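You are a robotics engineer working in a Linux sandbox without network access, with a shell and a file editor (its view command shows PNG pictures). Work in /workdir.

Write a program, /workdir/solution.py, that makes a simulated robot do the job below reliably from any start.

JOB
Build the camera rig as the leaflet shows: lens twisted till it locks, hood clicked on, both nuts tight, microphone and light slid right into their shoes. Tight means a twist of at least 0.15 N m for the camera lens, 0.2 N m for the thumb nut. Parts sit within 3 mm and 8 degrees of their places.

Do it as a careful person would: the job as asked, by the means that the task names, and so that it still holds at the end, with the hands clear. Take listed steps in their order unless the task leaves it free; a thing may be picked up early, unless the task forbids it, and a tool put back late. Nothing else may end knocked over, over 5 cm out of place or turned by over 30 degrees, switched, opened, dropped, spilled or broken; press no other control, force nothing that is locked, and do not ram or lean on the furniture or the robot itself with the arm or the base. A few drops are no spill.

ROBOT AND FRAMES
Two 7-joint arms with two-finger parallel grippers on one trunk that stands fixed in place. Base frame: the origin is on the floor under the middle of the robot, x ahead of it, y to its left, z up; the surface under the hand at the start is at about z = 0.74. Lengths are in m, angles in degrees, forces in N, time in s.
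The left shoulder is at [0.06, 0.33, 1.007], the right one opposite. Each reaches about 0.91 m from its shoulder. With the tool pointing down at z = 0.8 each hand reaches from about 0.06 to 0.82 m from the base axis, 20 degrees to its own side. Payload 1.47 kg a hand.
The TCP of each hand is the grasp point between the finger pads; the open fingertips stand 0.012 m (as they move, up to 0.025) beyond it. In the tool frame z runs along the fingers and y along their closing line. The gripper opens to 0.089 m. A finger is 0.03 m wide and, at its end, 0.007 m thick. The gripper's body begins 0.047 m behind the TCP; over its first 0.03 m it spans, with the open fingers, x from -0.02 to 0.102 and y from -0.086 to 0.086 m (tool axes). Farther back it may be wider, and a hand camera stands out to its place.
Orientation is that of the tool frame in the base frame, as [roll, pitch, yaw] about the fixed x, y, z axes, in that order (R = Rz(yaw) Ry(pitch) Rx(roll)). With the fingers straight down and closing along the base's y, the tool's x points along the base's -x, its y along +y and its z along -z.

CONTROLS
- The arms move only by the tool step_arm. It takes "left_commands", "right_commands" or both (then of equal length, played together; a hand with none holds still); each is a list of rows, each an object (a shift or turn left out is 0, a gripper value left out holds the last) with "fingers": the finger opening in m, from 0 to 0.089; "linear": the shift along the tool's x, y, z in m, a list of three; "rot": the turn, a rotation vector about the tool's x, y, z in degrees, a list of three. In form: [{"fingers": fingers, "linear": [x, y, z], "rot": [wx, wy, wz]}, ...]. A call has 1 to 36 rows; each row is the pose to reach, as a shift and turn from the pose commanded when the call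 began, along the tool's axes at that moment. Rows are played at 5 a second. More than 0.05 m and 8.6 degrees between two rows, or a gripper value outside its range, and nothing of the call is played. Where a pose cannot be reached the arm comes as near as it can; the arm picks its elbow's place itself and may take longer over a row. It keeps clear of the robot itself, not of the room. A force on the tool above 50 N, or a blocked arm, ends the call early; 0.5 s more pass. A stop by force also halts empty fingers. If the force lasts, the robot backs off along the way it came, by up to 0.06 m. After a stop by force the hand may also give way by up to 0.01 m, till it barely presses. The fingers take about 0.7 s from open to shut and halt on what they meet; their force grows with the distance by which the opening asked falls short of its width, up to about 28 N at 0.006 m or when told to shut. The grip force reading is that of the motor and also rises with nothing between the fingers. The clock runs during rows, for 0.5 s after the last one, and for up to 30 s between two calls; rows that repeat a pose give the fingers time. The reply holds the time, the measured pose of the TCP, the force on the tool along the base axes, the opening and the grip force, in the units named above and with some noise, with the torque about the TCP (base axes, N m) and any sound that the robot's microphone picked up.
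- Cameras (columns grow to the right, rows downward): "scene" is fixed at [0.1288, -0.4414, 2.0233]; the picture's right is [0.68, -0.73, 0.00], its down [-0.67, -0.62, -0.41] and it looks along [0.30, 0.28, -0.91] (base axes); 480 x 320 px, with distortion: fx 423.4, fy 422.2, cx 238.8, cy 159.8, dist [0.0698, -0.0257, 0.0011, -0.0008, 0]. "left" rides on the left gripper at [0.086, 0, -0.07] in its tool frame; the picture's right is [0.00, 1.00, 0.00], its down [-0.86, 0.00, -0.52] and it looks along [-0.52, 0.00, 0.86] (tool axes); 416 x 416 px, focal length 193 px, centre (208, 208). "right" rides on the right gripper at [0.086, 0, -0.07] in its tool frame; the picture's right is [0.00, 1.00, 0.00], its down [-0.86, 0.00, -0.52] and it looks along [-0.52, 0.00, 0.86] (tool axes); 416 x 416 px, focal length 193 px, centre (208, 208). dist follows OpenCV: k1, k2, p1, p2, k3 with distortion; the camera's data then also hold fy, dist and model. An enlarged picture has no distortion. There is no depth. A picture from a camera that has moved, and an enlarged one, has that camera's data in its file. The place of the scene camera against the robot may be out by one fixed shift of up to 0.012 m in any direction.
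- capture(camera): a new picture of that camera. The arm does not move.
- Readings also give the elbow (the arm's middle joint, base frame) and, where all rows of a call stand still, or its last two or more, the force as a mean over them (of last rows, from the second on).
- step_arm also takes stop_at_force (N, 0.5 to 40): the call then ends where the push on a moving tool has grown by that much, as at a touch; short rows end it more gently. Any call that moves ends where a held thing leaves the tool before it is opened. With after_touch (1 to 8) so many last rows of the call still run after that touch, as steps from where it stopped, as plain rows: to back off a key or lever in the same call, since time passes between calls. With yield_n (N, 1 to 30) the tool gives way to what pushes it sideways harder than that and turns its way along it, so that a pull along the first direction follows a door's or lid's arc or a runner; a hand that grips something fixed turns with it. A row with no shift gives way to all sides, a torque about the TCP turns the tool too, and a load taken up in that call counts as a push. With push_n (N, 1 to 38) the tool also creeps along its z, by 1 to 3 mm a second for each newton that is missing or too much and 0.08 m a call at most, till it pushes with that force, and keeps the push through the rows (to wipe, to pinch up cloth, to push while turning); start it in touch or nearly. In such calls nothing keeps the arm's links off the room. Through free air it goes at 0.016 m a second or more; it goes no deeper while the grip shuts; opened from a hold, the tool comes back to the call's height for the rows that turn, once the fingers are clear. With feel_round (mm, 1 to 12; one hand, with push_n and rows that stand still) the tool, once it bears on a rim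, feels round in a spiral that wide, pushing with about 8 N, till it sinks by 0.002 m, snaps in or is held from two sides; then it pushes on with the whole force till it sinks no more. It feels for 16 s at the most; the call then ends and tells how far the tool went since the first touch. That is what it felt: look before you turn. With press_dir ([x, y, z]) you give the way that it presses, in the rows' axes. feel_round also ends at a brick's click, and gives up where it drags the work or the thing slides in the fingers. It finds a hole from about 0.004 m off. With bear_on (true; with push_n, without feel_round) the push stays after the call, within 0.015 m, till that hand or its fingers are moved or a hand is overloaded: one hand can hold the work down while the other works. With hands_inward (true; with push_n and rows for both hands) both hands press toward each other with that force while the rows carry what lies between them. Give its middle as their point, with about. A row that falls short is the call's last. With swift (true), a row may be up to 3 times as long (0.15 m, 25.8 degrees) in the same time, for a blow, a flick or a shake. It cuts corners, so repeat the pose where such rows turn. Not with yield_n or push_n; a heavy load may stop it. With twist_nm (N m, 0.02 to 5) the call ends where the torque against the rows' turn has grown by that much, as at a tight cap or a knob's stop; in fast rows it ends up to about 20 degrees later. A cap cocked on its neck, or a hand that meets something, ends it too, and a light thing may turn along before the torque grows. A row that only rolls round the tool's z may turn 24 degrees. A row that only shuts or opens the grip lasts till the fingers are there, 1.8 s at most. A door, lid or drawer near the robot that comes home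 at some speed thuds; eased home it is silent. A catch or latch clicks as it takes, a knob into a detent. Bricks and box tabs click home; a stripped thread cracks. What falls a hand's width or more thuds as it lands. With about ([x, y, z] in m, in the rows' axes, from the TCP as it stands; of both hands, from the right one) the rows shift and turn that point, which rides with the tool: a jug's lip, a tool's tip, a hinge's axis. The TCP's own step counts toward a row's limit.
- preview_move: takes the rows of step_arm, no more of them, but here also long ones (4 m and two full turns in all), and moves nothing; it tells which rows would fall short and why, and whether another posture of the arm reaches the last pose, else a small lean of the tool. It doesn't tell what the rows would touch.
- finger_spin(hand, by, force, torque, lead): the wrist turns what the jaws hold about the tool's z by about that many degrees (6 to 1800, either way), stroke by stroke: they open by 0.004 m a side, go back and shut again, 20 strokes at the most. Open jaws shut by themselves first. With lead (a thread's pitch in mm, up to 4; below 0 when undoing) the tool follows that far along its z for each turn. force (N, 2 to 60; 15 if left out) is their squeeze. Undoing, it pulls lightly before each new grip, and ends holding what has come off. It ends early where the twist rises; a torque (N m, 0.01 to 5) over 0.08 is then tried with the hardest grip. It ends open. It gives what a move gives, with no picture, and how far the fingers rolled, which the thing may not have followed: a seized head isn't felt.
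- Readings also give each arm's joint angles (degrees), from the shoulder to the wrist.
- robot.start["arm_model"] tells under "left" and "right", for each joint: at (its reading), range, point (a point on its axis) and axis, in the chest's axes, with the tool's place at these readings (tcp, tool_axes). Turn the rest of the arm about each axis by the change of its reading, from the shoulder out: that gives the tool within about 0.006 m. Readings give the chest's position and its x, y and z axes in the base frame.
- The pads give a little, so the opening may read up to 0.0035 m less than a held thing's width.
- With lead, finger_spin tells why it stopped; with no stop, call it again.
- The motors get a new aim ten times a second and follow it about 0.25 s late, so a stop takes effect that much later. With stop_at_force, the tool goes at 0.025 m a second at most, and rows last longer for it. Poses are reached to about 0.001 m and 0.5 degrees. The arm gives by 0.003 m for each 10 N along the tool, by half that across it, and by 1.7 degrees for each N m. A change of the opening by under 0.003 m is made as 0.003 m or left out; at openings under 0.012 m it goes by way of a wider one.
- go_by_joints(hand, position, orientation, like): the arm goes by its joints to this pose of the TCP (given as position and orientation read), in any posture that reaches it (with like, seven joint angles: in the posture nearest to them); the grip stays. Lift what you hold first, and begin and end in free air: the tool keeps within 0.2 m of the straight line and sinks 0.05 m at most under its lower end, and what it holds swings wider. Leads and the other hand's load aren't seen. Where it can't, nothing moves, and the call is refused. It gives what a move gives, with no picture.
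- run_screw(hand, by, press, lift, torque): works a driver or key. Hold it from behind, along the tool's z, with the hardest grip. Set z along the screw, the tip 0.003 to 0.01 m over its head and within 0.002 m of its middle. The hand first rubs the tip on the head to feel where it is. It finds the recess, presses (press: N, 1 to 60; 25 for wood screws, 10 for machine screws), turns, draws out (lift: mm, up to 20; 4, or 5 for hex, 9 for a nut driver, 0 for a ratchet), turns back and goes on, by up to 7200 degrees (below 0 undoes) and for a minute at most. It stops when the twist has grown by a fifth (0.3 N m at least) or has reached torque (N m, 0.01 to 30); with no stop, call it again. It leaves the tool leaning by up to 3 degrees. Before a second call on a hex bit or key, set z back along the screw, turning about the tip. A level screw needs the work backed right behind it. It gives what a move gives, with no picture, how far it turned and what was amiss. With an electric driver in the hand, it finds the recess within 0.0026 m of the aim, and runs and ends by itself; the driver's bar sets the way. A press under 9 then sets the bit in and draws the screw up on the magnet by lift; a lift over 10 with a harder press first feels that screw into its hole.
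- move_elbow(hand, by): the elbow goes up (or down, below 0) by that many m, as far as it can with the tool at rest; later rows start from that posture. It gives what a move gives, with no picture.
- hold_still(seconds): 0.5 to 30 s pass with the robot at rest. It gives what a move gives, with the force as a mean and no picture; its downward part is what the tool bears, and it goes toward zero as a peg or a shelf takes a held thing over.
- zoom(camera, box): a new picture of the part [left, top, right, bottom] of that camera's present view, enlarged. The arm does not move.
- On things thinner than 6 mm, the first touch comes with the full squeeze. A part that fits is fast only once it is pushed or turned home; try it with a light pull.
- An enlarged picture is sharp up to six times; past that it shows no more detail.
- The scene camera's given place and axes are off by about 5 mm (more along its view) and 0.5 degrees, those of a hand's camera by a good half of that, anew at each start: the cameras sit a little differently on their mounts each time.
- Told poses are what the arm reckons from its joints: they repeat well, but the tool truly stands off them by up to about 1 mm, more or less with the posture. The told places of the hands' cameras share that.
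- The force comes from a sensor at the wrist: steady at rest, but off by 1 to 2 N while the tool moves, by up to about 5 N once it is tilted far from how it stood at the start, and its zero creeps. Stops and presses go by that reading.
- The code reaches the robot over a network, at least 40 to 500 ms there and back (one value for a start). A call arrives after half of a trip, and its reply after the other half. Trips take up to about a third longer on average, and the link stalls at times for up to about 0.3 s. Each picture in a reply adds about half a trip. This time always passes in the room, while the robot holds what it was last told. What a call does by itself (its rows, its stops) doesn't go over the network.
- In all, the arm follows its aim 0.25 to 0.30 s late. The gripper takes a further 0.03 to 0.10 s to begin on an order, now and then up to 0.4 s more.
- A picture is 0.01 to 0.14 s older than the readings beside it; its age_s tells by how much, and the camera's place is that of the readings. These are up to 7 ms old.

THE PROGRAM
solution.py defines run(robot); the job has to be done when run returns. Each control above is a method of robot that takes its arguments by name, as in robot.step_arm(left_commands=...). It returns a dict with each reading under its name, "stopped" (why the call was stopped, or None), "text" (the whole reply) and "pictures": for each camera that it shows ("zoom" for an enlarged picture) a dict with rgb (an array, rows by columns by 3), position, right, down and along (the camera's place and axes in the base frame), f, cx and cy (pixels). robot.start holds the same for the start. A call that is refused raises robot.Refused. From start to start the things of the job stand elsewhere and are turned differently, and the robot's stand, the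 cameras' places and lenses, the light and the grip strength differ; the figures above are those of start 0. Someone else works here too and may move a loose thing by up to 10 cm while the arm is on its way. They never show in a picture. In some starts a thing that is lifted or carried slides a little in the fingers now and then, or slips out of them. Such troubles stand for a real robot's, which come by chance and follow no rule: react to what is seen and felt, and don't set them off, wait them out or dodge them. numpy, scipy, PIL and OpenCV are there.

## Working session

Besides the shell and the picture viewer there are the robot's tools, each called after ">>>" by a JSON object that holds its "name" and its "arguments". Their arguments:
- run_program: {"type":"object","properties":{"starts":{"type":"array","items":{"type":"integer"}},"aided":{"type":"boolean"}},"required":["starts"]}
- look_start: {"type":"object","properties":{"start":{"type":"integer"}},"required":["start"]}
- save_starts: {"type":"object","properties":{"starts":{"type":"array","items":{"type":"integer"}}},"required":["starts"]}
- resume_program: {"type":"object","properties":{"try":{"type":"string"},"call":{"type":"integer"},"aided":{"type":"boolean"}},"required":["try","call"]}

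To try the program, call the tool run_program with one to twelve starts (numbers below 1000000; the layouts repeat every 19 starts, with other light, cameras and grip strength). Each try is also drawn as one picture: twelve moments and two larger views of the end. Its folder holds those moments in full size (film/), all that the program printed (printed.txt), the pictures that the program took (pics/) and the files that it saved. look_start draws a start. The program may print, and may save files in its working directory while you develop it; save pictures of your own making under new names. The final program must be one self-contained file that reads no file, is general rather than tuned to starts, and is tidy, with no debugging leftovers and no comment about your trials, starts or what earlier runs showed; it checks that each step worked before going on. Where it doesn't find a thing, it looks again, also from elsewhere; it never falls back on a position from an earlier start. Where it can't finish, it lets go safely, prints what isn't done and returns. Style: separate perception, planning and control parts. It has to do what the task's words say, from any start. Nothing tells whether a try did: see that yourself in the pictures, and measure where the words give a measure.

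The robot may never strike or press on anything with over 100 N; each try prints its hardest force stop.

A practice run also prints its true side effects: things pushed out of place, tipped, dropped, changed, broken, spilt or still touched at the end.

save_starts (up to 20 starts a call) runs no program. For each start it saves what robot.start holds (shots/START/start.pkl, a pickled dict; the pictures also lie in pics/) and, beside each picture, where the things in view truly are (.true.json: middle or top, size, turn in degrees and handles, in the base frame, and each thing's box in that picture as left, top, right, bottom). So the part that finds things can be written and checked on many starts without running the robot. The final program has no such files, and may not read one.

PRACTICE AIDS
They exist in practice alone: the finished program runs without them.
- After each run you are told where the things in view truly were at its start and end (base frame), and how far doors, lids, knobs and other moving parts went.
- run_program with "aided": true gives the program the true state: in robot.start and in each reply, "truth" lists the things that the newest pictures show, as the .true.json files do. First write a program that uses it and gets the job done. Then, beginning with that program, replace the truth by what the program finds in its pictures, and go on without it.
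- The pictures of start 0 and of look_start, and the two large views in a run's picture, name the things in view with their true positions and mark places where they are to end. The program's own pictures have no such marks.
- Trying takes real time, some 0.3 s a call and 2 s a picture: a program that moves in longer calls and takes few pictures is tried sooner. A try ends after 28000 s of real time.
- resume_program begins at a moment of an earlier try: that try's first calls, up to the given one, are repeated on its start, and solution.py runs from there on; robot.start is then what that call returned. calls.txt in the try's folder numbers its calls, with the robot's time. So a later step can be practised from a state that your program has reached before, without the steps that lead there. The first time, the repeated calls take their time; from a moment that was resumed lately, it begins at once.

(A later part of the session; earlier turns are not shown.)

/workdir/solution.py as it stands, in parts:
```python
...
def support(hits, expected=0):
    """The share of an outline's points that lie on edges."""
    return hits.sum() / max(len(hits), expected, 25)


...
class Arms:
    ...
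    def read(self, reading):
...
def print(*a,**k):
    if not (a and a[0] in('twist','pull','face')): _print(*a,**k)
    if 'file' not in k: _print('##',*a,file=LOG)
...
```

>>> {"name": "run_program", "arguments": {"starts": [140,141,142,143,144,145], "aided": true}}

```text
start 140: the program ran to its end; ended at 1986 s after 725 calls; force stops 0; side effects: none; picture: runs/061_start140/film.png
truly, at the start (base frame, m): rig base middle [0.638, -0.124, 0.793], turned -90.0 degrees; video camera middle [0.404, -0.023, 0.765], turned -117.0 degrees; battery pack middle [0.523, -0.116, 0.765], turned 146.0 degrees; top bar middle [0.745, -0.01, 0.762], turned -92.0 degrees; wooden grip middle [0.4, 0.144, 0.777], turned -146.0 degrees; wooden grip middle [0.574, 0.108, 0.777], turned 152.0 degrees; shotgun microphone middle [0.397, 0.086, 0.758], turned 97.0 degrees; video light middle [0.479, -0.316, 0.77], turned -80.0 degrees; amber filter middle [0.559, -0.316, 0.774], turned -58.0 degrees; camera lens middle [0.437, -0.139, 0.764], turned 157.0 degrees; lens hood middle [0.39, -0.346, 0.751], turned 59.0 degrees; thumb nut middle [0.518, 0.05, 0.747], turned 87.0 degrees; thumb nut middle [0.499, 0.152, 0.747], turned -71.0 degrees; large sail middle [0.455, -0.458, 0.784], turned -90.0 degrees; filter block middle [0.558, -0.317, 0.749], turned -58.0 degrees; large sail middle [0.455, -0.513, 0.784], turned -90.0 degrees
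truly, at the end (base frame, m): rig base middle [0.64, -0.124, 0.793], turned -90.0 degrees; video camera middle [0.619, -0.124, 0.787], turned -90.0 degrees; battery pack middle [0.672, -0.124, 0.778], turned 90.0 degrees; top bar middle [0.623, -0.125, 0.835], turned -90.0 degrees; wooden grip middle [0.622, -0.016, 0.79], turned -146.0 degrees; wooden grip middle [0.623, -0.233, 0.79], turned -178.0 degrees; shotgun microphone middle [0.63, -0.077, 0.854], turned -90.0 degrees; video light middle [0.634, -0.173, 0.866], turned -90.0 degrees; amber filter middle [0.627, -0.174, 0.883], turned -90.0 degrees; camera lens middle [0.575, -0.124, 0.786], turned 90.0 degrees; lens hood middle [0.547, -0.124, 0.786], turned -90.0 degrees; thumb nut middle [0.622, -0.016, 0.843], turned 69.0 degrees; thumb nut middle [0.623, -0.232, 0.843], turned -89.0 degrees; large sail middle [0.455, -0.458, 0.784], turned -90.0 degrees; large sail middle [0.455, -0.513, 0.784], turned -90.0 degrees; large sail middle [0.455, -0.568, 0.784], turned -90.0 degrees
battery: DROP
battery: the battery lies otherwise than planned
bar: DROP
review lost ['right grip', 'left grip']
left nut: DROP
right nut: the right nut does not take the thread with this end
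filter: DROP
BUILT
real 2418 cpu 389

start 141: the program ran to its end; ended at 1582 s after 587 calls; force stops 0; side effects: none; picture: runs/061_start141/film.png
truly, at the start (base frame, m): rig base middle [0.621, -0.105, 0.793], turned -95.0 degrees; video camera middle [0.438, -0.024, 0.765], turned -4.0 degrees; battery pack middle [0.44, -0.34, 0.765], turned -45.0 degrees; top bar middle [0.739, -0.078, 0.762], turned -91.0 degrees; wooden grip middle [0.663, 0.106, 0.777], turned -86.0 degrees; wooden grip middle [0.562, 0.17, 0.777], turned -131.0 degrees; shotgun microphone middle [0.404, 0.062, 0.758], turned 85.0 degrees; video light middle [0.515, -0.375, 0.77], turned 97.0 degrees; amber filter middle [0.676, -0.369, 0.774], turned -122.0 degrees; camera lens middle [0.494, -0.135, 0.764], turned -159.0 degrees; lens hood middle [0.408, -0.216, 0.751], turned -83.0 degrees; thumb nut middle [0.496, 0.056, 0.747], turned -144.0 degrees; thumb nut middle [0.469, 0.137, 0.747], turned -91.0 degrees; large sail middle [0.455, -0.459, 0.784], turned -90.0 degrees
truly, at the end (base frame, m): rig base middle [0.625, -0.108, 0.793], turned -95.0 degrees; video camera middle [0.605, -0.106, 0.787], turned -96.0 degrees; battery pack middle [0.657, -0.111, 0.778], turned -96.0 degrees; top bar middle [0.608, -0.106, 0.835], turned -95.0 degrees; wooden grip middle [0.598, -0.214, 0.79], turned 180.0 degrees; wooden grip middle [0.618, 0.001, 0.79], turned -114.0 degrees; shotgun microphone middle [0.62, -0.059, 0.854], turned -95.0 degrees; video light middle [0.614, -0.155, 0.866], turned -97.0 degrees; amber filter middle [0.607, -0.155, 0.883], turned -97.0 degrees; camera lens middle [0.561, -0.101, 0.786], turned -96.0 degrees; lens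 hood middle [0.532, -0.098, 0.786], turned -96.0 degrees; thumb nut middle [0.597, -0.214, 0.843], turned -169.0 degrees; thumb nut middle [0.618, 0.001, 0.843], turned -121.0 degrees; large sail middle [0.455, -0.459, 0.784], turned -90.0 degrees; large sail middle [0.455, -0.514, 0.784], turned -90.0 degrees; large sail middle [0.455, -0.569, 0.784], turned -90.0 degrees
battery: DROP
hood: the hood is not where it was
left grip: DROP
left nut: DROP
microphone: DROP
BUILT
real 1822 cpu 224

start 142: the program ran to its end; ended at 1665 s after 681 calls; force stops 0; side effects: none; picture: runs/061_start142/film.png
truly, at the start (base frame, m): rig base middle [0.618, -0.232, 0.793], turned 88.0 degrees; video camera middle [0.449, -0.096, 0.765], turned -11.0 degrees; battery pack middle [0.4, -0.431, 0.765], turned 20.0 degrees; top bar middle [0.731, -0.151, 0.762], turned -90.0 degrees; wooden grip middle [0.662, -0.042, 0.777], turned -57.0 degrees; wooden grip middle [0.422, -0.018, 0.777], turned 97.0 degrees; shotgun microphone middle [0.36, 0.028, 0.758], turned -158.0 degrees; video light middle [0.552, -0.407, 0.77], turned 165.0 degrees; amber filter middle [0.635, -0.474, 0.774], turned -81.0 degrees; camera lens middle [0.452, -0.267, 0.764], turned 10.0 degrees; lens hood middle [0.372, -0.316, 0.751], turned 10.0 degrees; thumb nut middle [0.559, -0.011, 0.747], turned -56.0 degrees; thumb nut middle [0.482, 0.054, 0.747], turned 65.0 degrees; large sail middle [0.455, -0.558, 0.784], turned -90.0 degrees; long mast middle [0.62, -0.565, 0.813], turned -90.0 degrees; filter block middle [0.633, -0.474, 0.749], turned -81.0 degrees
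truly, at the end (base frame, m): rig base middle [0.626, -0.235, 0.793], turned -92.0 degrees; video camera middle [0.606, -0.233, 0.787], turned -92.0 degrees; battery pack middle [0.658, -0.235, 0.778], turned 88.0 degrees; top bar middle [0.608, -0.234, 0.835], turned -92.0 degrees; wooden grip middle [0.605, -0.342, 0.79], turned 0.0 degrees; wooden grip middle [0.612, -0.127, 0.79], turned 125.0 degrees; shotgun microphone middle [0.616, -0.186, 0.854], turned -92.0 degrees; video light middle [0.617, -0.282, 0.866], turned -92.0 degrees; amber filter middle [0.611, -0.282, 0.883], turned -92.0 degrees; camera lens middle [0.562, -0.232, 0.786], turned -92.0 degrees; lens hood middle [0.533, -0.231, 0.786], turned -92.0 degrees; thumb nut middle [0.605, -0.342, 0.843], turned 104.0 degrees; thumb nut middle [0.612, -0.126, 0.843], turned 25.0 degrees; large sail middle [0.455, -0.558, 0.784], turned -90.0 degrees; large sail middle [0.455, -0.613, 0.784], turned -90.0 degrees; large sail middle [0.455, -0.668, 0.784], turned -90.0 degrees
camera: DROP
left grip: DROP
right nut: DROP
review lost ['light']
microphone: DROP
microphone: the microphone is not in its place
BUILT
real 2045 cpu 313

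start 143: the program ran to its end; ended at 1514 s after 585 calls; force stops 0; side effects: none; picture: runs/061_start143/film.png
truly, at the start (base frame, m): rig base middle [0.618, -0.06, 0.793], turned -90.0 degrees; video camera middle [0.407, 0.026, 0.765], turned -69.0 degrees; battery pack middle [0.709, -0.299, 0.765], turned -64.0 degrees; top bar middle [0.745, -0.036, 0.762], turned -82.0 degrees; wooden grip middle [0.599, 0.132, 0.777], turned 130.0 degrees; wooden grip middle [0.725, 0.174, 0.777], turned 81.0 degrees; shotgun microphone middle [0.43, 0.186, 0.758], turned 5.0 degrees; video light middle [0.526, -0.237, 0.77], turned -84.0 degrees; amber filter middle [0.631, -0.311, 0.774], turned -76.0 degrees; camera lens middle [0.47, -0.143, 0.764], turned -113.0 degrees; lens hood middle [0.396, -0.236, 0.751], turned 74.0 degrees; thumb nut middle [0.497, 0.037, 0.747], turned -13.0 degrees; thumb nut middle [0.498, 0.112, 0.747], turned -119.0 degrees; large sail middle [0.455, -0.409, 0.784], turned -90.0 degrees; large sail middle [0.455, -0.464, 0.784], turned -90.0 degrees
truly, at the end (base frame, m): rig base middle [0.622, -0.06, 0.793], turned -90.0 degrees; video camera middle [0.601, -0.06, 0.787], turned -90.0 degrees; battery pack middle [0.654, -0.059, 0.778], turned -90.0 degrees; top bar middle [0.605, -0.06, 0.835], turned -90.0 degrees; wooden grip middle [0.605, -0.168, 0.79], turned 70.0 degrees; wooden grip middle [0.604, 0.049, 0.79], turned 4.0 degrees; shotgun microphone middle [0.612, -0.012, 0.854], turned -90.0 degrees; video light middle [0.615, -0.108, 0.866], turned -90.0 degrees; amber filter middle [0.609, -0.108, 0.883], turned -90.0 degrees; camera lens middle [0.557, -0.06, 0.786], turned 90.0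 degrees; lens hood middle [0.528, -0.06, 0.786], turned 90.0 degrees; thumb nut middle [0.605, -0.168, 0.843], turned -18.0 degrees; thumb nut middle [0.604, 0.048, 0.843], turned -123.0 degrees; large sail middle [0.455, -0.409, 0.784], turned -90.0 degrees; large sail middle [0.455, -0.464, 0.784], turned -90.0 degrees; large sail middle [0.455, -0.519, 0.784], turned -90.0 degrees
battery: DROP
left grip: DROP
left nut: DROP
right nut: it slipped
microphone: DROP
BUILT
real 1756 cpu 236

start 144: the program ran to its end; ended at 1790 s after 689 calls; force stops 0; side effects: none; picture: runs/061_start144/film.png
truly, at the start (base frame, m): rig base middle [0.678, -0.219, 0.793], turned -91.0 degrees; video camera middle [0.477, -0.108, 0.765], turned -77.0 degrees; battery pack middle [0.778, -0.425, 0.765], turned -21.0 degrees; top bar middle [0.785, -0.213, 0.762], turned -95.0 degrees; wooden grip middle [0.572, -0.131, 0.777], turned -20.0 degrees; wooden grip middle [0.55, -0.23, 0.777], turned 12.0 degrees; shotgun microphone middle [0.455, 0.014, 0.758], turned 138.0 degrees; video light middle [0.48, -0.419, 0.77], turned -148.0 degrees; amber filter middle [0.688, -0.458, 0.774], turned -126.0 degrees; camera lens middle [0.449, -0.231, 0.764], turned 115.0 degrees; lens hood middle [0.492, -0.334, 0.751], turned 168.0 degrees; thumb nut middle [0.69, 0.017, 0.747], turned -115.0 degrees; thumb nut middle [0.627, 0.012, 0.747], turned 86.0 degrees
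truly, at the end (base frame, m): rig base middle [0.681, -0.22, 0.793], turned -91.0 degrees; video camera middle [0.66, -0.219, 0.787], turned -91.0 degrees; battery pack middle [0.713, -0.221, 0.778], turned 90.0 degrees; top bar middle [0.663, -0.22, 0.835], turned -91.0 degrees; wooden grip middle [0.662, -0.327, 0.79], turned 10.0 degrees; wooden grip middle [0.665, -0.111, 0.79], turned 11.0 degrees; shotgun microphone middle [0.671, -0.172, 0.854], turned -91.0 degrees; video light middle [0.673, -0.268, 0.866], turned -91.0 degrees; amber filter middle [0.667, -0.267, 0.883], turned -91.0 degrees; camera lens middle [0.616, -0.219, 0.786], turned 89.0 degrees; lens hood middle [0.587, -0.218, 0.786], turned 89.0 degrees; thumb nut middle [0.662, -0.328, 0.843], turned 108.0 degrees; thumb nut middle [0.665, -0.112, 0.843], turned 51.0 degrees; large sail middle [0.505, -0.558, 0.784], turned -90.0 degrees; large sail middle [0.505, -0.613, 0.784], turned -90.0 degrees; large sail middle [0.505, -0.668, 0.784], turned -90.0 degrees
battery: DROP
right grip: DROP
review lost ['filter']
left nut: the left nut is not where it was
left nut: it slipped
left nut: DROP
microphone: DROP
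BUILT
real 1958 cpu 298

start 145: the program ran to its end; ended at 1902 s after 739 calls; force stops 0; side effects: none; picture: runs/061_start145/film.png
truly, at the start (base frame, m): rig base middle [0.576, -0.008, 0.793], turned -81.0 degrees; video camera middle [0.434, 0.069, 0.765], turned -86.0 degrees; battery pack middle [0.446, -0.282, 0.765], turned -175.0 degrees; top bar middle [0.723, 0.122, 0.762], turned -88.0 degrees; wooden grip middle [0.362, 0.134, 0.777], turned 81.0 degrees; wooden grip middle [0.552, 0.209, 0.777], turned 87.0 degrees; shotgun microphone middle [0.411, 0.248, 0.758], turned 97.0 degrees; video light middle [0.495, -0.207, 0.77], turned -52.0 degrees; amber filter middle [0.578, -0.21, 0.774], turned -66.0 degrees; camera lens middle [0.426, -0.047, 0.764], turned -110.0 degrees; lens hood middle [0.37, -0.176, 0.751], turned -75.0 degrees; thumb nut middle [0.606, 0.208, 0.747], turned 113.0 degrees; thumb nut middle [0.59, 0.257, 0.747], turned 93.0 degrees; large sail middle [0.455, -0.358, 0.784], turned -90.0 degrees; filter block middle [0.577, -0.21, 0.749], turned -66.0 degrees; large sail middle [0.455, -0.413, 0.784], turned -90.0 degrees
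truly, at the end (base frame, m): rig base middle [0.581, -0.008, 0.793], turned -82.0 degrees; video camera middle [0.56, -0.011, 0.787], turned -82.0 degrees; battery pack middle [0.613, -0.004, 0.778], turned 98.0 degrees; top bar middle [0.564, -0.011, 0.835], turned -82.0 degrees; wooden grip middle [0.579, -0.118, 0.79], turned 80.0 degrees; wooden grip middle [0.548, 0.096, 0.79], turned 93.0 degrees; shotgun microphone middle [0.564, 0.038, 0.854], turned -81.0 degrees; video light middle [0.582, -0.057, 0.866], turned -82.0 degrees; amber filter middle [0.575, -0.058, 0.883], turned -82.0 degrees; camera lens middle [0.517, -0.017, 0.786], turned -82.0 degrees; lens hood middle [0.488, -0.022, 0.786], turned -82.0 degrees; thumb nut middle [0.548, 0.096, 0.843], turned 100.0 degrees; thumb nut middle [0.579, -0.118, 0.843], turned 56.0 degrees; large sail middle [0.455, -0.413, 0.784], turned -90.0 degrees; large sail middle [0.455, -0.468, 0.784], turned -90.0 degrees; large sail middle [0.455, -0.358, 0.784], turned -90.0 degrees
battery: DROP
lens: the lens is not where it was
right grip: DROP
left nut: DROP
microphone: DROP
microphone: the microphone is not in its place
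review lost ['filter']
filter: the filter is not in its place
filter: the right hand did not get to its pose (it fell short)
filter: the left hand did not get to its pose (it fell short)
filter: the left hand did not get to its pose (it fell short)
filter: the left hand did not get to its pose (it fell short)
filter: the left hand did not get to its pose (it fell short)
GAVE UP giving up on the filter
real 2404 cpu 612
```

```bash
cd /workdir; n=$(grep -n "STATE 13" runs/061_start145/log.txt | cut -d: -f1); tail -n +$n runs/061_start145/log.txt | cut -c1-230 | head -120; grep -h "review " runs/061_start14[0245]/log.txt | cut -c1-330 | grep -v "^##"
```

```text
STATE 13 call 612
       plan filter [('right', 'tilt 2', 'tcp', array([ 0.  ,  0.  , 70.97]), 'gap 21'), ('right', 'tilt 0', 'tcp', array([ 0.  ,  0.  , 70.97]), 'gap 12')] False
613 t1456 cpu6.5 park>travel>rise    l [ 584.2  -53.9 1000.4] F[-0.4  0.1  0.1] g79.3  
614 t1459 park>travel>swing go_by_joints   l [ 329.8  419.6 1100.2] F[-0.4  0.4  0.4] g79.3  
615 t1461 enter>travel>swing go_by_joints   r [ 581.4 -207.4 1000.1] F[-0.3 -0.4  0.1] g87.6  
616 t1464 enter>gl>glide    r [ 581.2 -207.7  899.7] F[-0.3 -0.5  0. ] g21.6  
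617 t1464 pick>take_hold>look zoom    
       locate filter moved 0.8 mm 0.9 deg [0.72] err[ 0.3 -1.1 -0.5] 
618 t1467 take_hold>gl>glide    r [ 579.  -210.   854.6] F[-0.5 -0.2 -0.3] g21.6  
619 t1467 pick>take_hold>look zoom    
       locate filter moved 1.3 mm 0.7 deg [0.78] err[ 0.7 -0.1 -0.4] 
620 t1470 take_hold>close_in>touch  {'stop_at_force': 6}  r [ 579.6 -210.1  814.7] F[-0.8 -0.4  0. ] g21.6  
621 t1471 take_hold>grip>set_fingers    r [ 579.6 -210.1  814.7] F[-0.74 -0.36  0.03] g3.1  
622 t1472 pick>gl>glide    r [ 579.3 -210.3  845.3] F[-0.8 -0.2  0.1] g3.1  
623 t1472 bring>inspect_held>look zoom    
       locate_held filter moved 0.9 mm 0.4 deg [1.0] err[-0.4 -1.3 -0.8] 
       low way [845, 905, 979, 1053, 993] turn 15
       preview every row is in reach
625 t1478 carry>gl>glide    r [572.4 -57.7 992.7] F[-0.3 -0.8  0. ] g3.1  
626 t1480 enter>travel>swing go_by_joints   l [ 426.7   -6.6 1053.1] F[-0.1  0.5  0.2] g79.3  
627 t1482 enter>gl>glide    l [ 426.8   -6.5 1053.2] F[-0.09  0.42  0.11] g88.4  
628 t1482 sight>views_of>look zoom    
629 t1482 sight>views_of>look zoom    
       locate_rig base moved 1.9 mm 0.3 deg [0.83] err[-0.8 -1.2  1.3] 
       locate_held filter moved 0.9 mm 0.3 deg [0.87] err[-0.3 -0.9  1.3] 
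630 t1486 cpu3.4 lined_up>gl>glide    r [572.5 -60.  992.9] F[-0.3 -0.2 -0.5] g3.1  
631 t1488 slot_in>lined_up>touch  {'stop_at_force': 4}  r [571.7 -60.  969.8] F[-0.2 -0.4 -0.3] g3.1  
632 t1488 sight>views_of>look zoom    
633 t1488 sight>views_of>look zoom    
       locate_rig base moved 1.0 mm 0.2 deg [0.82] err[-1.  -1.1  0.4] 
       locate_held filter moved 1.3 mm 0.1 deg [0.88] err[ 0.3 -1.1 -0.5] 
634 t1493 cpu3.2 slot_in>lined_up>settle    r [572.8 -60.2 970.9] F[ 0.  -0.6 -0.3] g3.1  
635 t1494 slot_in>lined_up>settle    r [572.3 -59.1 970.5] F[-0.4 -0.4 -0.4] g3.1  
636 t1495 slot_in>lined_up>settle    r [571.5 -59.5 970.6] F[-0.3 -0.2 -0.8] g3.1  
637 t1497 work>slot_in>touch  {'stop_at_force': 4}  r [572.5 -59.9 960.9] F[-0.3 -0.2 -0.3] g3.1  
638 t1499 work>slot_in>touch  {'stop_at_force': 1.5}  r [576.8 -59.1 961. ] F[-0.7 -0.1 -0.3] g3.1  
639 t1502 slot_in>slide_home>touch  {'stop_at_force': 4}  r [576.7 -59.  923.8] F[-0.6 -0.5  0.4] g3.1 stopped in row 12 (right hand): changed by as much as was asked 
640 t1503 slot_in>let_go>set_fingers    r [576.7 -59.  923.7] F[-0.48 -0.42  0.18] g12.0  
641 t1505 back_off>gl>glide    r [577.7 -59.6 983.2] F[-0.4  0.3  0. ] g12.0  
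642 t1505 sight_seated>views_of>look zoom    
643 t1505 sight_seated>views_of>look zoom    
       locate_rig base moved 1.2 mm 0.2 deg [0.77] err[-0.4 -1.4  1.3] 
       locate_seated filter moved 3.2 mm 4.9 deg [0.82] err[ 1.  -1.5  0.5] [0.3  0.93 4.85]
644 t1513 cpu6.3 park>travel>rise    r [577.6 -60.1 999.8] F[-0.5 -0.2 -0.3] g12.0  
645 t1516 park>travel>swing go_by_joints   r [ 329.8 -420.1 1100.1] F[-0.3 -0.4 -0.4] g12.0  
646 t1519 scan>travel>swing go_by_joints   l [402.8 101.3 999.1] F[-0.2  0.7  0.1] g88.4  
647 t1519 inspect>scan>look zoom    
648 t1520 scan>travel>swing go_by_joints   l [583.3 100.8 998.9] F[-0.1  0.5 -0.1] g88.4  
649 t1520 inspect>scan>look zoom    
650 t1522 scan>travel>swing go_by_joints   l [492.4  -9.8 999.1] F[-0.2  0.5  0.1] g88.4  
651 t1522 inspect>scan>look zoom    
652 t1524 park>travel>swing go_by_joints   l [ 329.6  420.2 1099.9] F[-0.5  0.2 -0.1] g88.4  
653 t1526 scan>travel>swing go_by_joints   r [ 584.2 -119.7  999.4] F[-0.6 -0.3  0.1] g12.0  
654 t1528 inspect>scan>set_fingers    r [ 583.8 -119.8  999.8] F[-1.01 -0.51 -0.18] g87.9  
655 t1528 inspect>scan>look zoom    
656 t1530 scan>travel>swing go_by_joints   r [ 404.2 -120.7  999.6] F[-0.6 -0.3 -0.3] g87.9  
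657 t1530 inspect>scan>look zoom    
       locate_rig base moved 2.5 mm 0.3 deg [0.77] err[-0.7  0.9  0.7] 
       review battery 233 0.79[-0.2  0.6  0.6]; microphone 553 0.87[-0.1  0.1  0.5]; light 746 0.70[0.1 0.6 1.6]; filter 303 0.39[1.1 1.3 2.6]
## review lost ['filter']
658 t1544 cpu12.4 park>travel>swing go_by_joints   r [ 329.9 -420.3 1099.6] F[-0.2 -0.4 -0.9] g87.9  
659 t1546 scan>travel>swing go_by_joints   l [396.7  53.1 998.2] F[-0.1  0.5  0.1] g88.4  
660 t1546 find>scan>look zoom    
661 t1548 scan>travel>swing go_by_joints   l [577.2  53.4 998.5] F[0.  0.3 0. ] g88.4  
662 t1548 find>scan>look zoom    
663 t1550 park>travel>swing go_by_joints   l [ 329.9  420.4 1099.8] F[-0.2  0.9  0.1] g88.4  
664 t1553 scan>travel>swing go_by_joints   r [488.3 -58.  999.2] F[-0.4 -0.5 -0.4] g87.9  
665 t1553 find>scan>look zoom    
666 t1555 scan>travel>swing go_by_joints   r [ 577.5 -166.4  999.3] F[-0.4 -0.4 -0.4] g87.9  
667 t1555 find>scan>look zoom    
668 t1558 scan>travel>swing go_by_joints   r [ 398.2 -167.4  999.6] F[-0.4 -0.3 -0.1] g87.9  
669 t1558 find>scan>look zoom    
       locate_rig base moved 1.1 mm 0.1 deg [0.77] err[0.2 0.2 0.8] 
       review battery 249 0.90[-0.4  0.2  1.5]; microphone 545 0.88[-0.   0.2  0.4]; light 912 0.70[0.  0.2 0.3]
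       truly filter [([0.575, -0.058, 0.883], -81.0, 2), ([0.575, -0.058, 0.883], -81.0, 2)]
       find filter 0.17 (array([ 579.58, -202.03,  799.37]), -67, np.float64(-1.0))
       find filter 0.07 (array([ 567.27, -173.7 ,  798.77]), -66, np.float64(-1.0))
       find filter 0.14 (array([575.6 , -84.77, 876.37]), -74, np.float64(0.2))
       find filter 0.23 (array([575.08, -56.96, 863.95]), -82, np.float64(1.0))
670 t1586 cpu26.2 park>travel>swing go_by_joints   r [ 329.7 -420.1 1100.1] F[-0.7 -0.6 -0.5] g87.9  
671 t1588 scan>travel>swing go_by_joints   l [ 365.4  170.3 1002.4] F[-0.1  0.4 -0.1] g88.4  
672 t1588 find>scan>look capture    
673 t1590 scan>travel>swing go_by_joints   l [ 515.5  170.2 1002.1] F[-0.2  0.1  0.1] g88.4  
674 t1590 find>scan>look capture    
675 t1591 scan>travel>swing go_by_joints   l [672.1 170.1 998.2] F[-0.2  0.1  0. ] g88.4  
676 t1591 find>scan>look capture    
677 t1592 scan>travel>swing go_by_joints   l [672.  -19.3 998.4] F[ 0.   0.4 -0.3] g88.4  
678 t1592 find>scan>look capture    
679 t1594 scan>travel>swing go_by_joints   l [ 515.1  -20.1 1002.9] F[-0.2  0.1  0. ] g88.4  
680 t1594 find>scan>look capture    
681 t1596 scan>travel>swing go_by_joints   l [ 365.5  -19.8 1002.4] F[-0.3  0.2  0.1] g88.4  
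682 t1596 find>scan>look capture    
683 t1600 park>travel>swing go_by_joints   l [ 330.7  419.9 1100.4] F[-0.4  0.5 -0.1] g88.4  
684 t1601 scan>travel>swing go_by_joints   r [ 366.4 -400.7 1003. ] F[-0.6 -0.4 -0.3] g87.9  
685 t1601 find>scan>look capture    
686 t1603 scan>travel>swing go_by_joints   r [ 516.5 -400.4 1003.2] F[-0.6 -0.2 -0.6] g87.9  
687 t1603 find>scan>look capture    
688 t1604 scan>travel>swing go_by_joints   r [ 673.7 -400.2  999.6] F[-0.5 -0.4 -0.3] g87.9  
689 t1604 find>scan>look capture    
690 t1607 scan>travel>swing go_by_joints   r [ 672.8 -211.7  999.4] F[-0.5 -0.2 -0.3] g87.9  
691 t1607 find>scan>look capture    
692 t1609 scan>travel>swing go_by_joints   r [ 516.7 -211.3 1003.1] F[-1.1 -0.5 -0.2] g87.9  
693 t1609 find>scan>look capture    
694 t1611 scan>travel>swing go_by_joints   r [ 366.2 -210.9 1003.6] F[-0.5 -0.2 -0.6] g87.9  
695 t1611 find>scan>look capture    
       locate_rig base moved 1.3 mm 0.3 deg [0.74] err[-1.1  0.8  0.3] 
       review battery 262 0.90[-0.   1.1  1.6]; microphone 504 0.91[-0.2  0.6  0.6]; light 1332 0.80[0.1 0.5 0.8]
       truly filter [([0.575, -0.058, 0.883], -81.0, 2), ([0.575, -0.058, 0.883], -81.0, 2)]
       find filter 0.18 (array([ 567.69, -185.9 ,  769.52]), -30, np.float64(0.0))
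       find filter 0.00 None
       find filter 0.27 (array([575.73, -56.3 , 849.92]), 99, np.float64(1.0))
       find filter 0.23 (array([574.87, -57.44, 870.15]), -81, np.float64(1.0))
696 t1642 cpu29.7 park>travel>swing go_by_joints   r [ 330.1 -419.9 1100.3] F[-0.5 -0.6 -0.4] g87.9  
697 t1645 scan>travel>swing go_by_joints   l [397.   52.5 998.3] F[-0.3  0.5  0. ] g88.4  
698 t1645 find>scan>look zoom    
699 t1647 scan>travel>swing go_by_joints   l [575.9  53.7 999.3] F[-0.1  0.2  0. ] g88.4  
700 t1647 find>scan>look zoom    
701 t1649 park>travel>swing go_by_joints   l [ 328.9  420.4 1100.2] F[ 0.   0.1 -0.2] g88.4  
702 t1652 scan>travel>swing go_by_joints   r [ 488.7  -58.3 1000.1] F[-0.7 -0.2 -0.3] g87.9  
703 t1652 find>scan>look zoom    
       preview every row is in reach
       review bar 1399 0.83; right nut 362 0.93
       preview every row is in reach
       preview every row is in reach
       preview every row is in reach
       preview every row is in reach
       preview every row is in reach
       preview every row is in reach
       preview every row is in reach
       preview every row is in reach
       preview every row is in reach
       review battery 260 0.86[-0.7  0.2  0.3]; camera 1528 0.51[-0.   0.3  1.2]; left grip 434 0.11[-2.3  0.7  0.5]; right grip 434 0.12[-0.7  0.7  1.5]; right nut 359 0.92; light 327 0.63
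       preview every row is in reach
       review battery 223 0.91[-0.6  0.3  0.4]; bar 1288 0.81[-0.   0.1  0.1]; right nut 368 0.89
       preview every row is in reach
       preview every row is in reach
       preview every row is in reach
       preview every row is in reach
       preview every row is in reach
       preview every row is in reach
       preview right hand would fall short: row 2, 3, 4, 5, 6, 7 (row 2: joint 7 at its end (1 is at the shoulder); short by 0.025 m and 16.0 degrees; another postur
       preview right hand would fall short: row 3, 4, 5, 6, 7 (row 3: joint 7 at its end (1 is at the shoulder); short by 0.06 m and 114.0 degrees; another posture o
       preview every row is in reach
       preview every row is in reach
       review battery 235 0.95[-0.1  0.1  0.8]; microphone 542 0.93[0.  0.2 0.1]; light 889 0.64[0.1 0.2 0.8]
       preview every row is in reach
       review battery 192 0.99[-0.9  0.7  1.2]; microphone 574 0.82[0.  0.2 0.3]; light 808 0.78[-0.   0.1  0.3]; filter 319 0.81[0.3 0.6 1. ]
       preview right hand would fall short: row 2, 3, 4, 5, 6 (row 2: joint 7 at its end (1 is at the shoulder); short by 0.025 m and 41.0 degrees; another posture o
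       preview right hand would fall short: row 3, 4, 5, 6 (row 3: joint 7 at its end (1 is at the shoulder); short by 0.021 m and 134.0 degrees; another posture of 
       preview every row is in reach
       preview every row is in reach
       preview every row is in reach
       review battery 242 0.85[-0.5  0.2  0.3]; lens 2235 0.78; bar 1584 0.78; light 1259 0.71
       preview every row is in reach
       preview every row is in reach
       preview every row is in reach
       review battery 210 0.85[-0.9  0.3  0.1]; camera 2010 0.73[-0.4  0.2  2.8]; right grip 530 0.92; bar 1764 0.77; left nut 348 0.89; right nut 369 0.93
       preview every row is in reach
       preview every row is in reach
       preview every row is in reach
       preview every row is in reach
       review battery 196 0.94[-0.7  0.4  0.9]; light 852 0.23; filter 399 0.76
       preview every row is in reach
       preview every row is in reach
       preview every row is in reach
       review battery 225 0.78[-0.3  0.6  1.5]; light 721 0.80
       preview every row is in reach
       preview every row is in reach
       preview every row is in reach
       preview every row is in reach
       review battery 185 0.93[-0.4  0.4  0.7]; microphone 573 0.82[1.  0.1 0.3]; light 767 0.78[0.1 0.2 0.4]; filter 315 0.82[0.4 0.5 0.4]
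       preview every row is in reach
       review left grip 531 0.91; right grip 567 0.95; bar 1713 0.83
       preview every row is in reach
       preview every row is in reach
       preview every row is in reach
       preview every row is in reach
       preview left hand would fall short: row 2, 3, 4, 5, 6 (row 2: the arm is stretched; short by 0.037 m and 43.0 degrees; another posture of the arm reaches the 
       preview left hand would fall short: row 2, 3, 4, 5, 6 (row 2: joint 7 at its end (1 is at the shoulder); short by 0.037 m and 85.0 degrees; another posture of
       preview every row is in reach
       preview every row is in reach
       review battery 230 0.87[-1.4  0.3  0.8]; camera 2010 0.76[-0.3  0.2  2.8]; bar 1497 0.77; light 500 0.77; filter 402 0.43
       preview every row is in reach
       review right nut 369 0.93
       preview every row is in reach
       review right nut 372 0.90; microphone 640 0.91
       preview every row is in reach
       review battery 225 0.94[-1.1  0.6  0.7]; bar 1198 0.80[-0.1  0.2  0.3]
       preview every row is in reach
       preview every row is in reach
       review battery 204 0.88[-0.4  0.1  0.5]
       preview every row is in reach
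       preview every row is in reach
       preview every row is in reach
       preview every row is in reach
       preview every row is in reach
       preview every row is in reach
       preview every row is in reach
       review battery 213 0.94[-1.4  0.3  1.2]; microphone 583 0.84[0.1 0.2 0.4]; light 1020 0.77[-0.   0.3  0.3]; filter 326 0.83[-0.   0.6  0.4]
       preview every row is in reach
       review camera 1474 0.71; lens 1192 0.77; bar 1305 0.75
       preview every row is in reach
       preview every row is in reach
       review camera 1708 0.70[0.1 0.4 2.3]; hood 944 0.94; light 724 0.83; filter 236 0.73
       preview left hand would fall short: row 3, 4, 5, 6, 7 (row 3: joint 7 at its end (1 is at the shoulder); short by 0.006 m and 22.0 degrees; another posture of
       preview left hand would fall short: row 3, 4, 5, 6, 7 (row 3: joint 7 at its end (1 is at the shoulder); short by 0.002 m and 18.0 degrees; another posture of
       preview every row is in reach
       preview every row is in reach
       preview every row is in reach
       review battery 218 0.87[-1.2  0.3  0.3]; camera 1978 0.76[-0.3  0.1  3. ]; light 888 0.83; filter 381 0.83
       preview every row is in reach
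       preview every row is in reach
       review battery 198 0.90[-0.2  0.3  0.3]; bar 1240 0.84[-0.1  0.2  0.2]; right nut 344 0.87; microphone 598 0.87
       preview every row is in reach
       preview right hand would fall short: row 3, 4, 5, 6 (row 3: joint 7 at its end (1 is at the shoulder); short by 0.006 m and 8.0 degrees; another posture of th
       preview right hand would fall short: row 3, 4, 5, 6 (row 3: the arm would meet the robot's body; short by 0.002 m and 8.0 degrees; another posture of the arm 
       preview every row is in reach
       preview every row is in reach
       review battery 255 0.85[-0.3  0.4  0.3]
       preview every row is in reach
       preview every row is in reach
       preview every row is in reach
       preview every row is in reach
       review battery 233 0.79[-0.2  0.6  0.6]; microphone 553 0.87[-0.1  0.1  0.5]; light 746 0.70[0.1 0.6 1.6]; filter 303 0.39[1.1 1.3 2.6]
       review battery 249 0.90[-0.4  0.2  1.5]; microphone 545 0.88[-0.   0.2  0.4]; light 912 0.70[0.  0.2 0.3]
       review battery 262 0.90[-0.   1.1  1.6]; microphone 504 0.91[-0.2  0.6  0.6]; light 1332 0.80[0.1 0.5 0.8]
       review battery 250 0.91[-0.3  0.2  1.5]; microphone 545 0.87[0.  0.2 0.4]; light 908 0.69[0.  0.1 0.2]
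```

```bash
cd /workdir && grep -n "def review" -A45 src/36_eyes.py && grep -n "def inspect" -A50 src/80_job.py
```

```text
99:    def review(self, views):
100-        """Notes which things, of those that some views should show well, are no longer where they were left."""
101-        base = self.world.base
102-        near = nearest_views(views, base.middle(), 4)
103-        if base.known and len(near) > 1 and not self.locate_rig(near):
104-            base.lose()
105-        for thing in self.world.movable():
106-            near, here = nearest_views(views, thing.middle(), 3), thing.pose
107-            if len(near) < 2:
108-                continue
109-            hits = self.fit(near, (Freedom.seated if thing.fitted else Freedom.resting)(thing, 1.5), (2.5, 2))[None]
110-            shifted = thing.fitted and not thing.is_home()
111-            thing.put(here, thing.carrier)
112-            if len(hits) > 60 and (shifted or support(hits) < 0.45):
113-                thing.lose()
114-
115-    def calibrate(self, views):
116-        """Fits how the cameras truly sit on the hands, from views of the base; tells whether they agree."""
117-        for reaches in ((13, 10, 7, 4, 3), (4,) + self.NEAR):
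118-            hits = fit_things(views, [Freedom.resting(self.world.base, 5)], reaches, calibrate={v.hand for v in views})
119-        return support(hits[None]) > 0.68
120-
121-    def search_rig(self, chart):
122-        """Finds a lost base that is half hidden by parts: where it was, or where its colours show near that."""
123-        base, last = self.world.base, self.world.base.pose
124-        for where in [last] + [where for _, where in chart.guesses(base.kind, base.kind.rests[:1])]:
125-            if np.all(np.less(difference(where, last), (0.15, 50))):
126-                base.put(where)
127-                views = nearest_views(chart.views, base.middle(), 4)
128-                if views and self.locate_rig(views):
129-                    return
130-        base.put(last)
131-        base.lose()
132-
133-    def search(self, chart, things, least, rests=None):
134-        """Finds lost things in a chart, the large ones first; those that show with too little merit stay lost.
135-
136-        A thing that has been seen before may also lie on others near that place, or at its seat. One that
137-        looks the same from both ends is taken to have turned the shorter way.
138-        """
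139-        for thing in sorted(things, key=lambda t: -t.kind.radius):
140-            if thing is self.world.base and self.world.riders(thing):
141-                self.search_rig(chart)
142-                continue
143-            kind, others = thing.kind, self.world.known()
144-            resting = chart.guesses(kind, kind.rests[:rests])
362:    def inspect(self):
363-        """Looks the finished rig over; gives the step that has to be done again, if any."""
364-        self.eyes.review(self.scan(self.world.base.middle()))
365-        self.failures.update(thing for thing, _ in self.leaflet if not thing.done)
366-        return self.next_step()
367-
368-    def work(self, thing, step):
369-        """Tries a step. A lost thing is only looked for, as the search may show that an earlier step came undone."""
370-        self.world.pair_up()
371-        if self.failures[thing] >= self.TRIES:
372-            raise Trouble(f"giving up on the {thing.name}")
373-        done = [part for part, _ in self.leaflet if part.done]
374-        if not self.attempt(thing, step if thing.known and self.world.base.known else self.find):
375-            self.failures[thing] += 1
376-        self.failures.update(part for part in done if not part.done)
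377-
378-    def leave(self):
379-        """Sets down what is still held and takes the hands away."""
380-        for hand, way in itertools.product(self.world.hands, (self.set_aside, self.set_aside, self.put_down)):
381-            try:
382-                if self.world.load(hand):
383-                    way(self.world.load(hand))
384-            except FAULTS:
385-                self.recover()
386-        for hand in self.world.hands:
387-            with contextlib.suppress(Trouble):
388-                self.make_room(hand)
389-
390-
391-def run(robot):
392-    builder = Builder(robot)
393-    try:
394-        builder.build()
395-    except FAULTS as trouble:
396-        print(trouble)
397-    builder.leave()
398-    undone = [thing.name for thing, _ in builder.leaflet if not thing.done]
399-    print("Not done: " + ", ".join(undone) if undone else "The rig is built.")
```

```bash
cd /workdir && cat src/36_eyes.py
```

```text
class Eyes:
    """Takes pictures with the hands' cameras and keeps the world's poses true to them."""

    SEEN = 0.5
    NEAR = (2.5, 1.8, 1.2, 0.8)

    def __init__(self, robot, world):
        self.robot, self.world = robot, world
        for hand in world.hands:
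            picture = robot.start["pictures"][hand.name]
            hand.mount = inverse(hand.pose) @ camera_pose(picture)
            hand.tint = np.median(np.asarray(picture["rgb"])[-30:-5, 130:-130], (0, 1)) + 8

    def look(self, hand, points=None):
        """A view from a hand: all of its picture, or an enlarged part that holds the points."""
        if points is None:
            picture = self.robot.capture(camera=hand.name)["pictures"][hand.name]
        else:
            wide = self.robot.start["pictures"][hand.name]
            size = len(wide["rgb"])
            seen = apply(inverse(hand.pose @ hand.mount), points)
            pixels = np.clip(seen[:, :2] / np.maximum(seen[:, 2:], 0.02) * wide["f"] + size / 2, 0, size)
            side = int(np.clip(1.15 * np.ptp(pixels, axis=0).max() + 16, 70, size))
            left, top = (int(v) for v in np.clip((pixels.min(0) + pixels.max(0) - side) / 2, 0, size - side))
            picture = self.robot.zoom(camera=hand.name, box=[left, top, left + side, top + side])["pictures"]["zoom"]
        hand.pose = camera_pose(picture) @ inverse(hand.mount)
        return View(picture, hand, [(gripper_shape(round(h.gap, 3)), h.pose) for h in self.world.hands])

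    def fit(self, views, freedom, reaches=NEAR, align=False):
        """Fits a thing together with what is fitted to it."""
        rigid = [Freedom.seated(t) for t in self.world.riders(freedom.thing)]
        return fit_things(views, [freedom, *rigid], reaches, self.world.known(), align=align)

    def track(self, views, thing, freedom, play, span, degrees, doubt=0.08):
        """Fits a thing where it should be and at the likeliest poses round that; gives the support.

        Another pose has to fit better by the doubt to be believed.
        """
        here, things = thing.pose, [thing] + self.world.riders(thing)
        hits = self.fit(views, freedom(thing, play))[None]
        best, where = support(hits), thing.pose
        needed = best + doubt
        for enough in (0.98, 0.9):
            if needed > enough:
                break
            thing.put(where, thing.carrier)
            moves = likely_moves(views, things, self.world.known(), *freedom(thing, play).moves(span, degrees), 5)
            for start in moves @ where:
                if np.abs(apply(start, thing.kind.cloud) - apply(where, thing.kind.cloud)).max() > 1.5 * MM:
                    thing.put(start, thing.carrier)
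                    self.fit(views, freedom(thing, 2.0))
                    found = support(self.fit(views, freedom(thing, 1.0))[None], len(hits))
                    if found > needed:
                        needed, best, where = found, found, thing.pose
        thing.put(where if best > self.SEEN else here, thing.carrier)
        return best

    def locate(self, views, thing):
        """Measures a thing on the table near its known pose, either way round; tells whether it is there."""
        ways, standing = [], np.abs(thing.pose[2, :3]).argmax()
        reversible = thing.kind.fold == 1 or thing.kind.fold == 2 and standing < 2
        for span, degrees in ((14, 12), (6, 4))[:1 + reversible]:
            found = self.track(views, thing, Freedom.resting, 3.0, span, degrees)
            ways.append((found + likeness(views, thing, self.world.known()), found, thing.pose))
            thing.put(turn_about(thing.middle(), thing.pose[:3, standing], 180) @ thing.pose)
        _, found, where = max(ways, key=lambda way: way[0])
        thing.put(where)
        return found > self.SEEN

    def locate_held(self, views, thing):
        """Measures how a thing lies in the fingers, where it may have slid or swung; tells whether it shows."""
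        doubt = 0.2 if len(views) == 1 else 0.08
        found = self.track(views, thing, Freedom.held, 0.7, 14, 30, doubt)
        if found < 0.62:
            found = self.track(views, thing, Freedom.held, 0.7, 40, 24, max(0.2, 0.65 - found))
        return found > self.SEEN or self.track(views, thing, Freedom.askew, 3.0, 6, 8, doubt) > self.SEEN + 0.1

    def locate_rig(self, views):
        """Measures the base with all that is fitted to it, and aligns the views on it; tells whether it shows.

        Views that disagree too much to show it together are tried one by one.
        """
        base = self.world.base
        base.put(flat_pose(*base.pose[:2, 3], yaw_of(base.pose)))
        seen = (self.track(views, base, Freedom.resting, 1.5, 12, 5) > self.SEEN
                or any(self.track([view], base, Freedom.resting, 1.5, 24, 8) > self.SEEN for view in views))
        if seen:
            for view in views[1:]:
                view.doubt = 2.0
            self.fit(views, Freedom.resting(base, 1.5), (5, 3.5) + self.NEAR, align=True)
        return seen

    def locate_seated(self, views, part):
        """Measures a part at its seat or on its way in; tells whether it shows there."""
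        return self.track(views, part, Freedom.seated, 1.5, 24, 8) > self.SEEN

    def review(self, views):
        """Notes which things, of those that some views should show well, are no longer where they were left."""
        base = self.world.base
        near = nearest_views(views, base.middle(), 4)
        if base.known and len(near) > 1 and not self.locate_rig(near):
            base.lose()
        for thing in self.world.movable():
            near, here = nearest_views(views, thing.middle(), 3), thing.pose
            if len(near) < 2:
                continue
            hits = self.fit(near, (Freedom.seated if thing.fitted else Freedom.resting)(thing, 1.5), (2.5, 2))[None]
            shifted = thing.fitted and not thing.is_home()
            thing.put(here, thing.carrier)
            if len(hits) > 60 and (shifted or support(hits) < 0.45):
                thing.lose()

    def calibrate(self, views):
        """Fits how the cameras truly sit on the hands, from views of the base; tells whether they agree."""
        for reaches in ((13, 10, 7, 4, 3), (4,) + self.NEAR):
            hits = fit_things(views, [Freedom.resting(self.world.base, 5)], reaches, calibrate={v.hand for v in views})
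        return support(hits[None]) > 0.68

    def search_rig(self, chart):
        """Finds a lost base that is half hidden by parts: where it was, or where its colours show near that."""
        base, last = self.world.base, self.world.base.pose
        for where in [last] + [where for _, where in chart.guesses(base.kind, base.kind.rests[:1])]:
            if np.all(np.less(difference(where, last), (0.15, 50))):
                base.put(where)
                views = nearest_views(chart.views, base.middle(), 4)
                if views and self.locate_rig(views):
                    return
        base.put(last)
        base.lose()

    def search(self, chart, things, least, rests=None):
        """Finds lost things in a chart, the large ones first; those that show with too little merit stay lost.

        A thing that has been seen before may also lie on others near that place, or at its seat. One that
        looks the same from both ends is taken to have turned the shorter way.
        """
        for thing in sorted(things, key=lambda t: -t.kind.radius):
            if thing is self.world.base and self.world.riders(thing):
                self.search_rig(chart)
                continue
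            kind, others = thing.kind, self.world.known()
            resting = chart.guesses(kind, kind.rests[:rests])
            found = [chart.verify(thing, others, resting)]
            if found[0][0] < 0.6 and thing.last_seen is not None:
                close = [g for g in resting if np.linalg.norm((apply(g[1], kind.middle) - thing.last_seen)[:2]) < 0.12]
                found += [chart.verify(thing, others, guesses, True)
                          for guesses in (close, chart.guesses(kind, kind.leanings, thing.last_seen))]
                if thing.host in others:
                    found.append(chart.verify(thing, others, [(0.8, thing.goal() @ shift(*s * thing.entry))
                                                              for s in (0, 0.5, 1, 1.4)]))
            merit, where = max(found, key=lambda f: f[0])
            if merit > least:
                if kind.mirrored and where[:3, 2] @ (thing.pose[:3, 2] + 0.5 * EZ) < 0:
                    where = where @ kind.end_over
                thing.put(where)
                if thing.host in others and thing.has_entered():
                    thing.lodge()
            elif merit and thing.last_seen is None:
                thing.last_seen = apply(where, kind.middle)
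```

```bash
cd /workdir && python3 - <<'E'
p='src/36_eyes.py'
s=open(p).read()
s=s.replace("if len(hits) > 60 and (shifted or support(hits) < 0.45):","if len(hits) > 60 and (shifted or support(hits) < (0.33 if thing.done else 0.45)):")
open(p,'w').write(s)
E
python3 build.py && cp solution.py dev/solution_062.py && rm -rf dev/src_062 && cp -r src dev/src_062 && diff dev/solution_060.py solution.py; wc solution.py; awk 'length>130' solution.py | wc -l; grep -n "truth\|open(\|pickle\|DEBUG\|imwrite\|print(" solution.py; python3 -c "import solution; print('ok')"; python3 -m pyflakes solution.py 2>&1 | head; free -m; ps aux --sort=-rss | head -5
```

```text
544a545,550
>     def lodge(self):
>         """Notes that it has entered its host; of the poses that are all the same, that nearest its seat is kept."""
>         period = 1 if self.kind.round else 360 / self.kind.fold
>         spin = period * round(yaw_of(inverse(self.pose) @ self.goal()) / period)
>         self.put(self.pose @ turn(EZ, spin), self.host)
> 
1088c1094,1095
<         tops = 0.2 * np.vstack([shape.crossings(row, row + 0.2 * rest[2, :3]) for row in np.split(apply(inverse(rest), feet), len(xy))])
---
>         feet = np.split(apply(inverse(rest), feet), len(xy))
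>         tops = 0.2 * np.vstack([shape.crossings(row, row + 0.2 * rest[2, :3]) for row in feet])
1276c1283
<             if len(hits) > 60 and (shifted or support(hits) < 0.45):
---
>             if len(hits) > 60 and (shifted or support(hits) < (0.33 if thing.done else 0.45)):
1323c1330
<                     thing.put(where, thing.host)
---
>                     thing.lodge()
1628c1635,1636
<         return all((room(joints) >= least).all() for joints in np.linspace(start, end, int(np.abs(end - start).max() / 10) + 3)[1:-1])
---
>         steps = int(np.abs(end - start).max() / 10) + 3
>         return all((room(joints) >= least).all() for joints in np.linspace(start, end, steps)[1:-1])
1999c2007
<         working = [self.kin[other].best(tool, other.joints, 40)[0] for tool in busy]
---
>         working = [other.joints] + [self.kin[other].best(tool, other.joints, 40)[0] for tool in busy]
2001c2009
<                    for joints in self.postures(hand, reach.poses)[::-2] for others in [other.joints] + working if others is not None)
---
>                    for joints in self.postures(hand, reach.poses)[::-2] for others in working if others is not None)
  2895  17219 147180 solution.py
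0
2836:            print(f"{thing.name}: {trouble}")
2892:        print(trouble)
2895:    print("Not done: " + ", ".join(undone) if undone else "The rig is built.")
ok
python3.13: No module named pyflakes
               total        used        free      shared  buff/cache   available
Mem:            3984         463        2767          13        1027        3521
Swap:              0           0           0
USER       PID %CPU %MEM    VSZ   RSS TTY      STAT START   TIME COMMAND
root         1  0.5  0.3  69168 15676 ?        S<Ll Dec25   6:26 /process_api --firecracker-init --addr 0.0.0.0:2024 --max-ws-buffer-size 32768 --block-local-connections --log-vsock-port 5002 --control-vsock-port 5001 --listen-vsock-port 2024 --tcp-readiness-only --auth-required
agent    23452  0.0  0.1   7112  4216 ?        R    13:40   0:00 ps aux --sort=-rss
agent      445  0.0  0.0   6220  3676 ?        Ss   Dec25   0:01 bash /dev/fd/3
```

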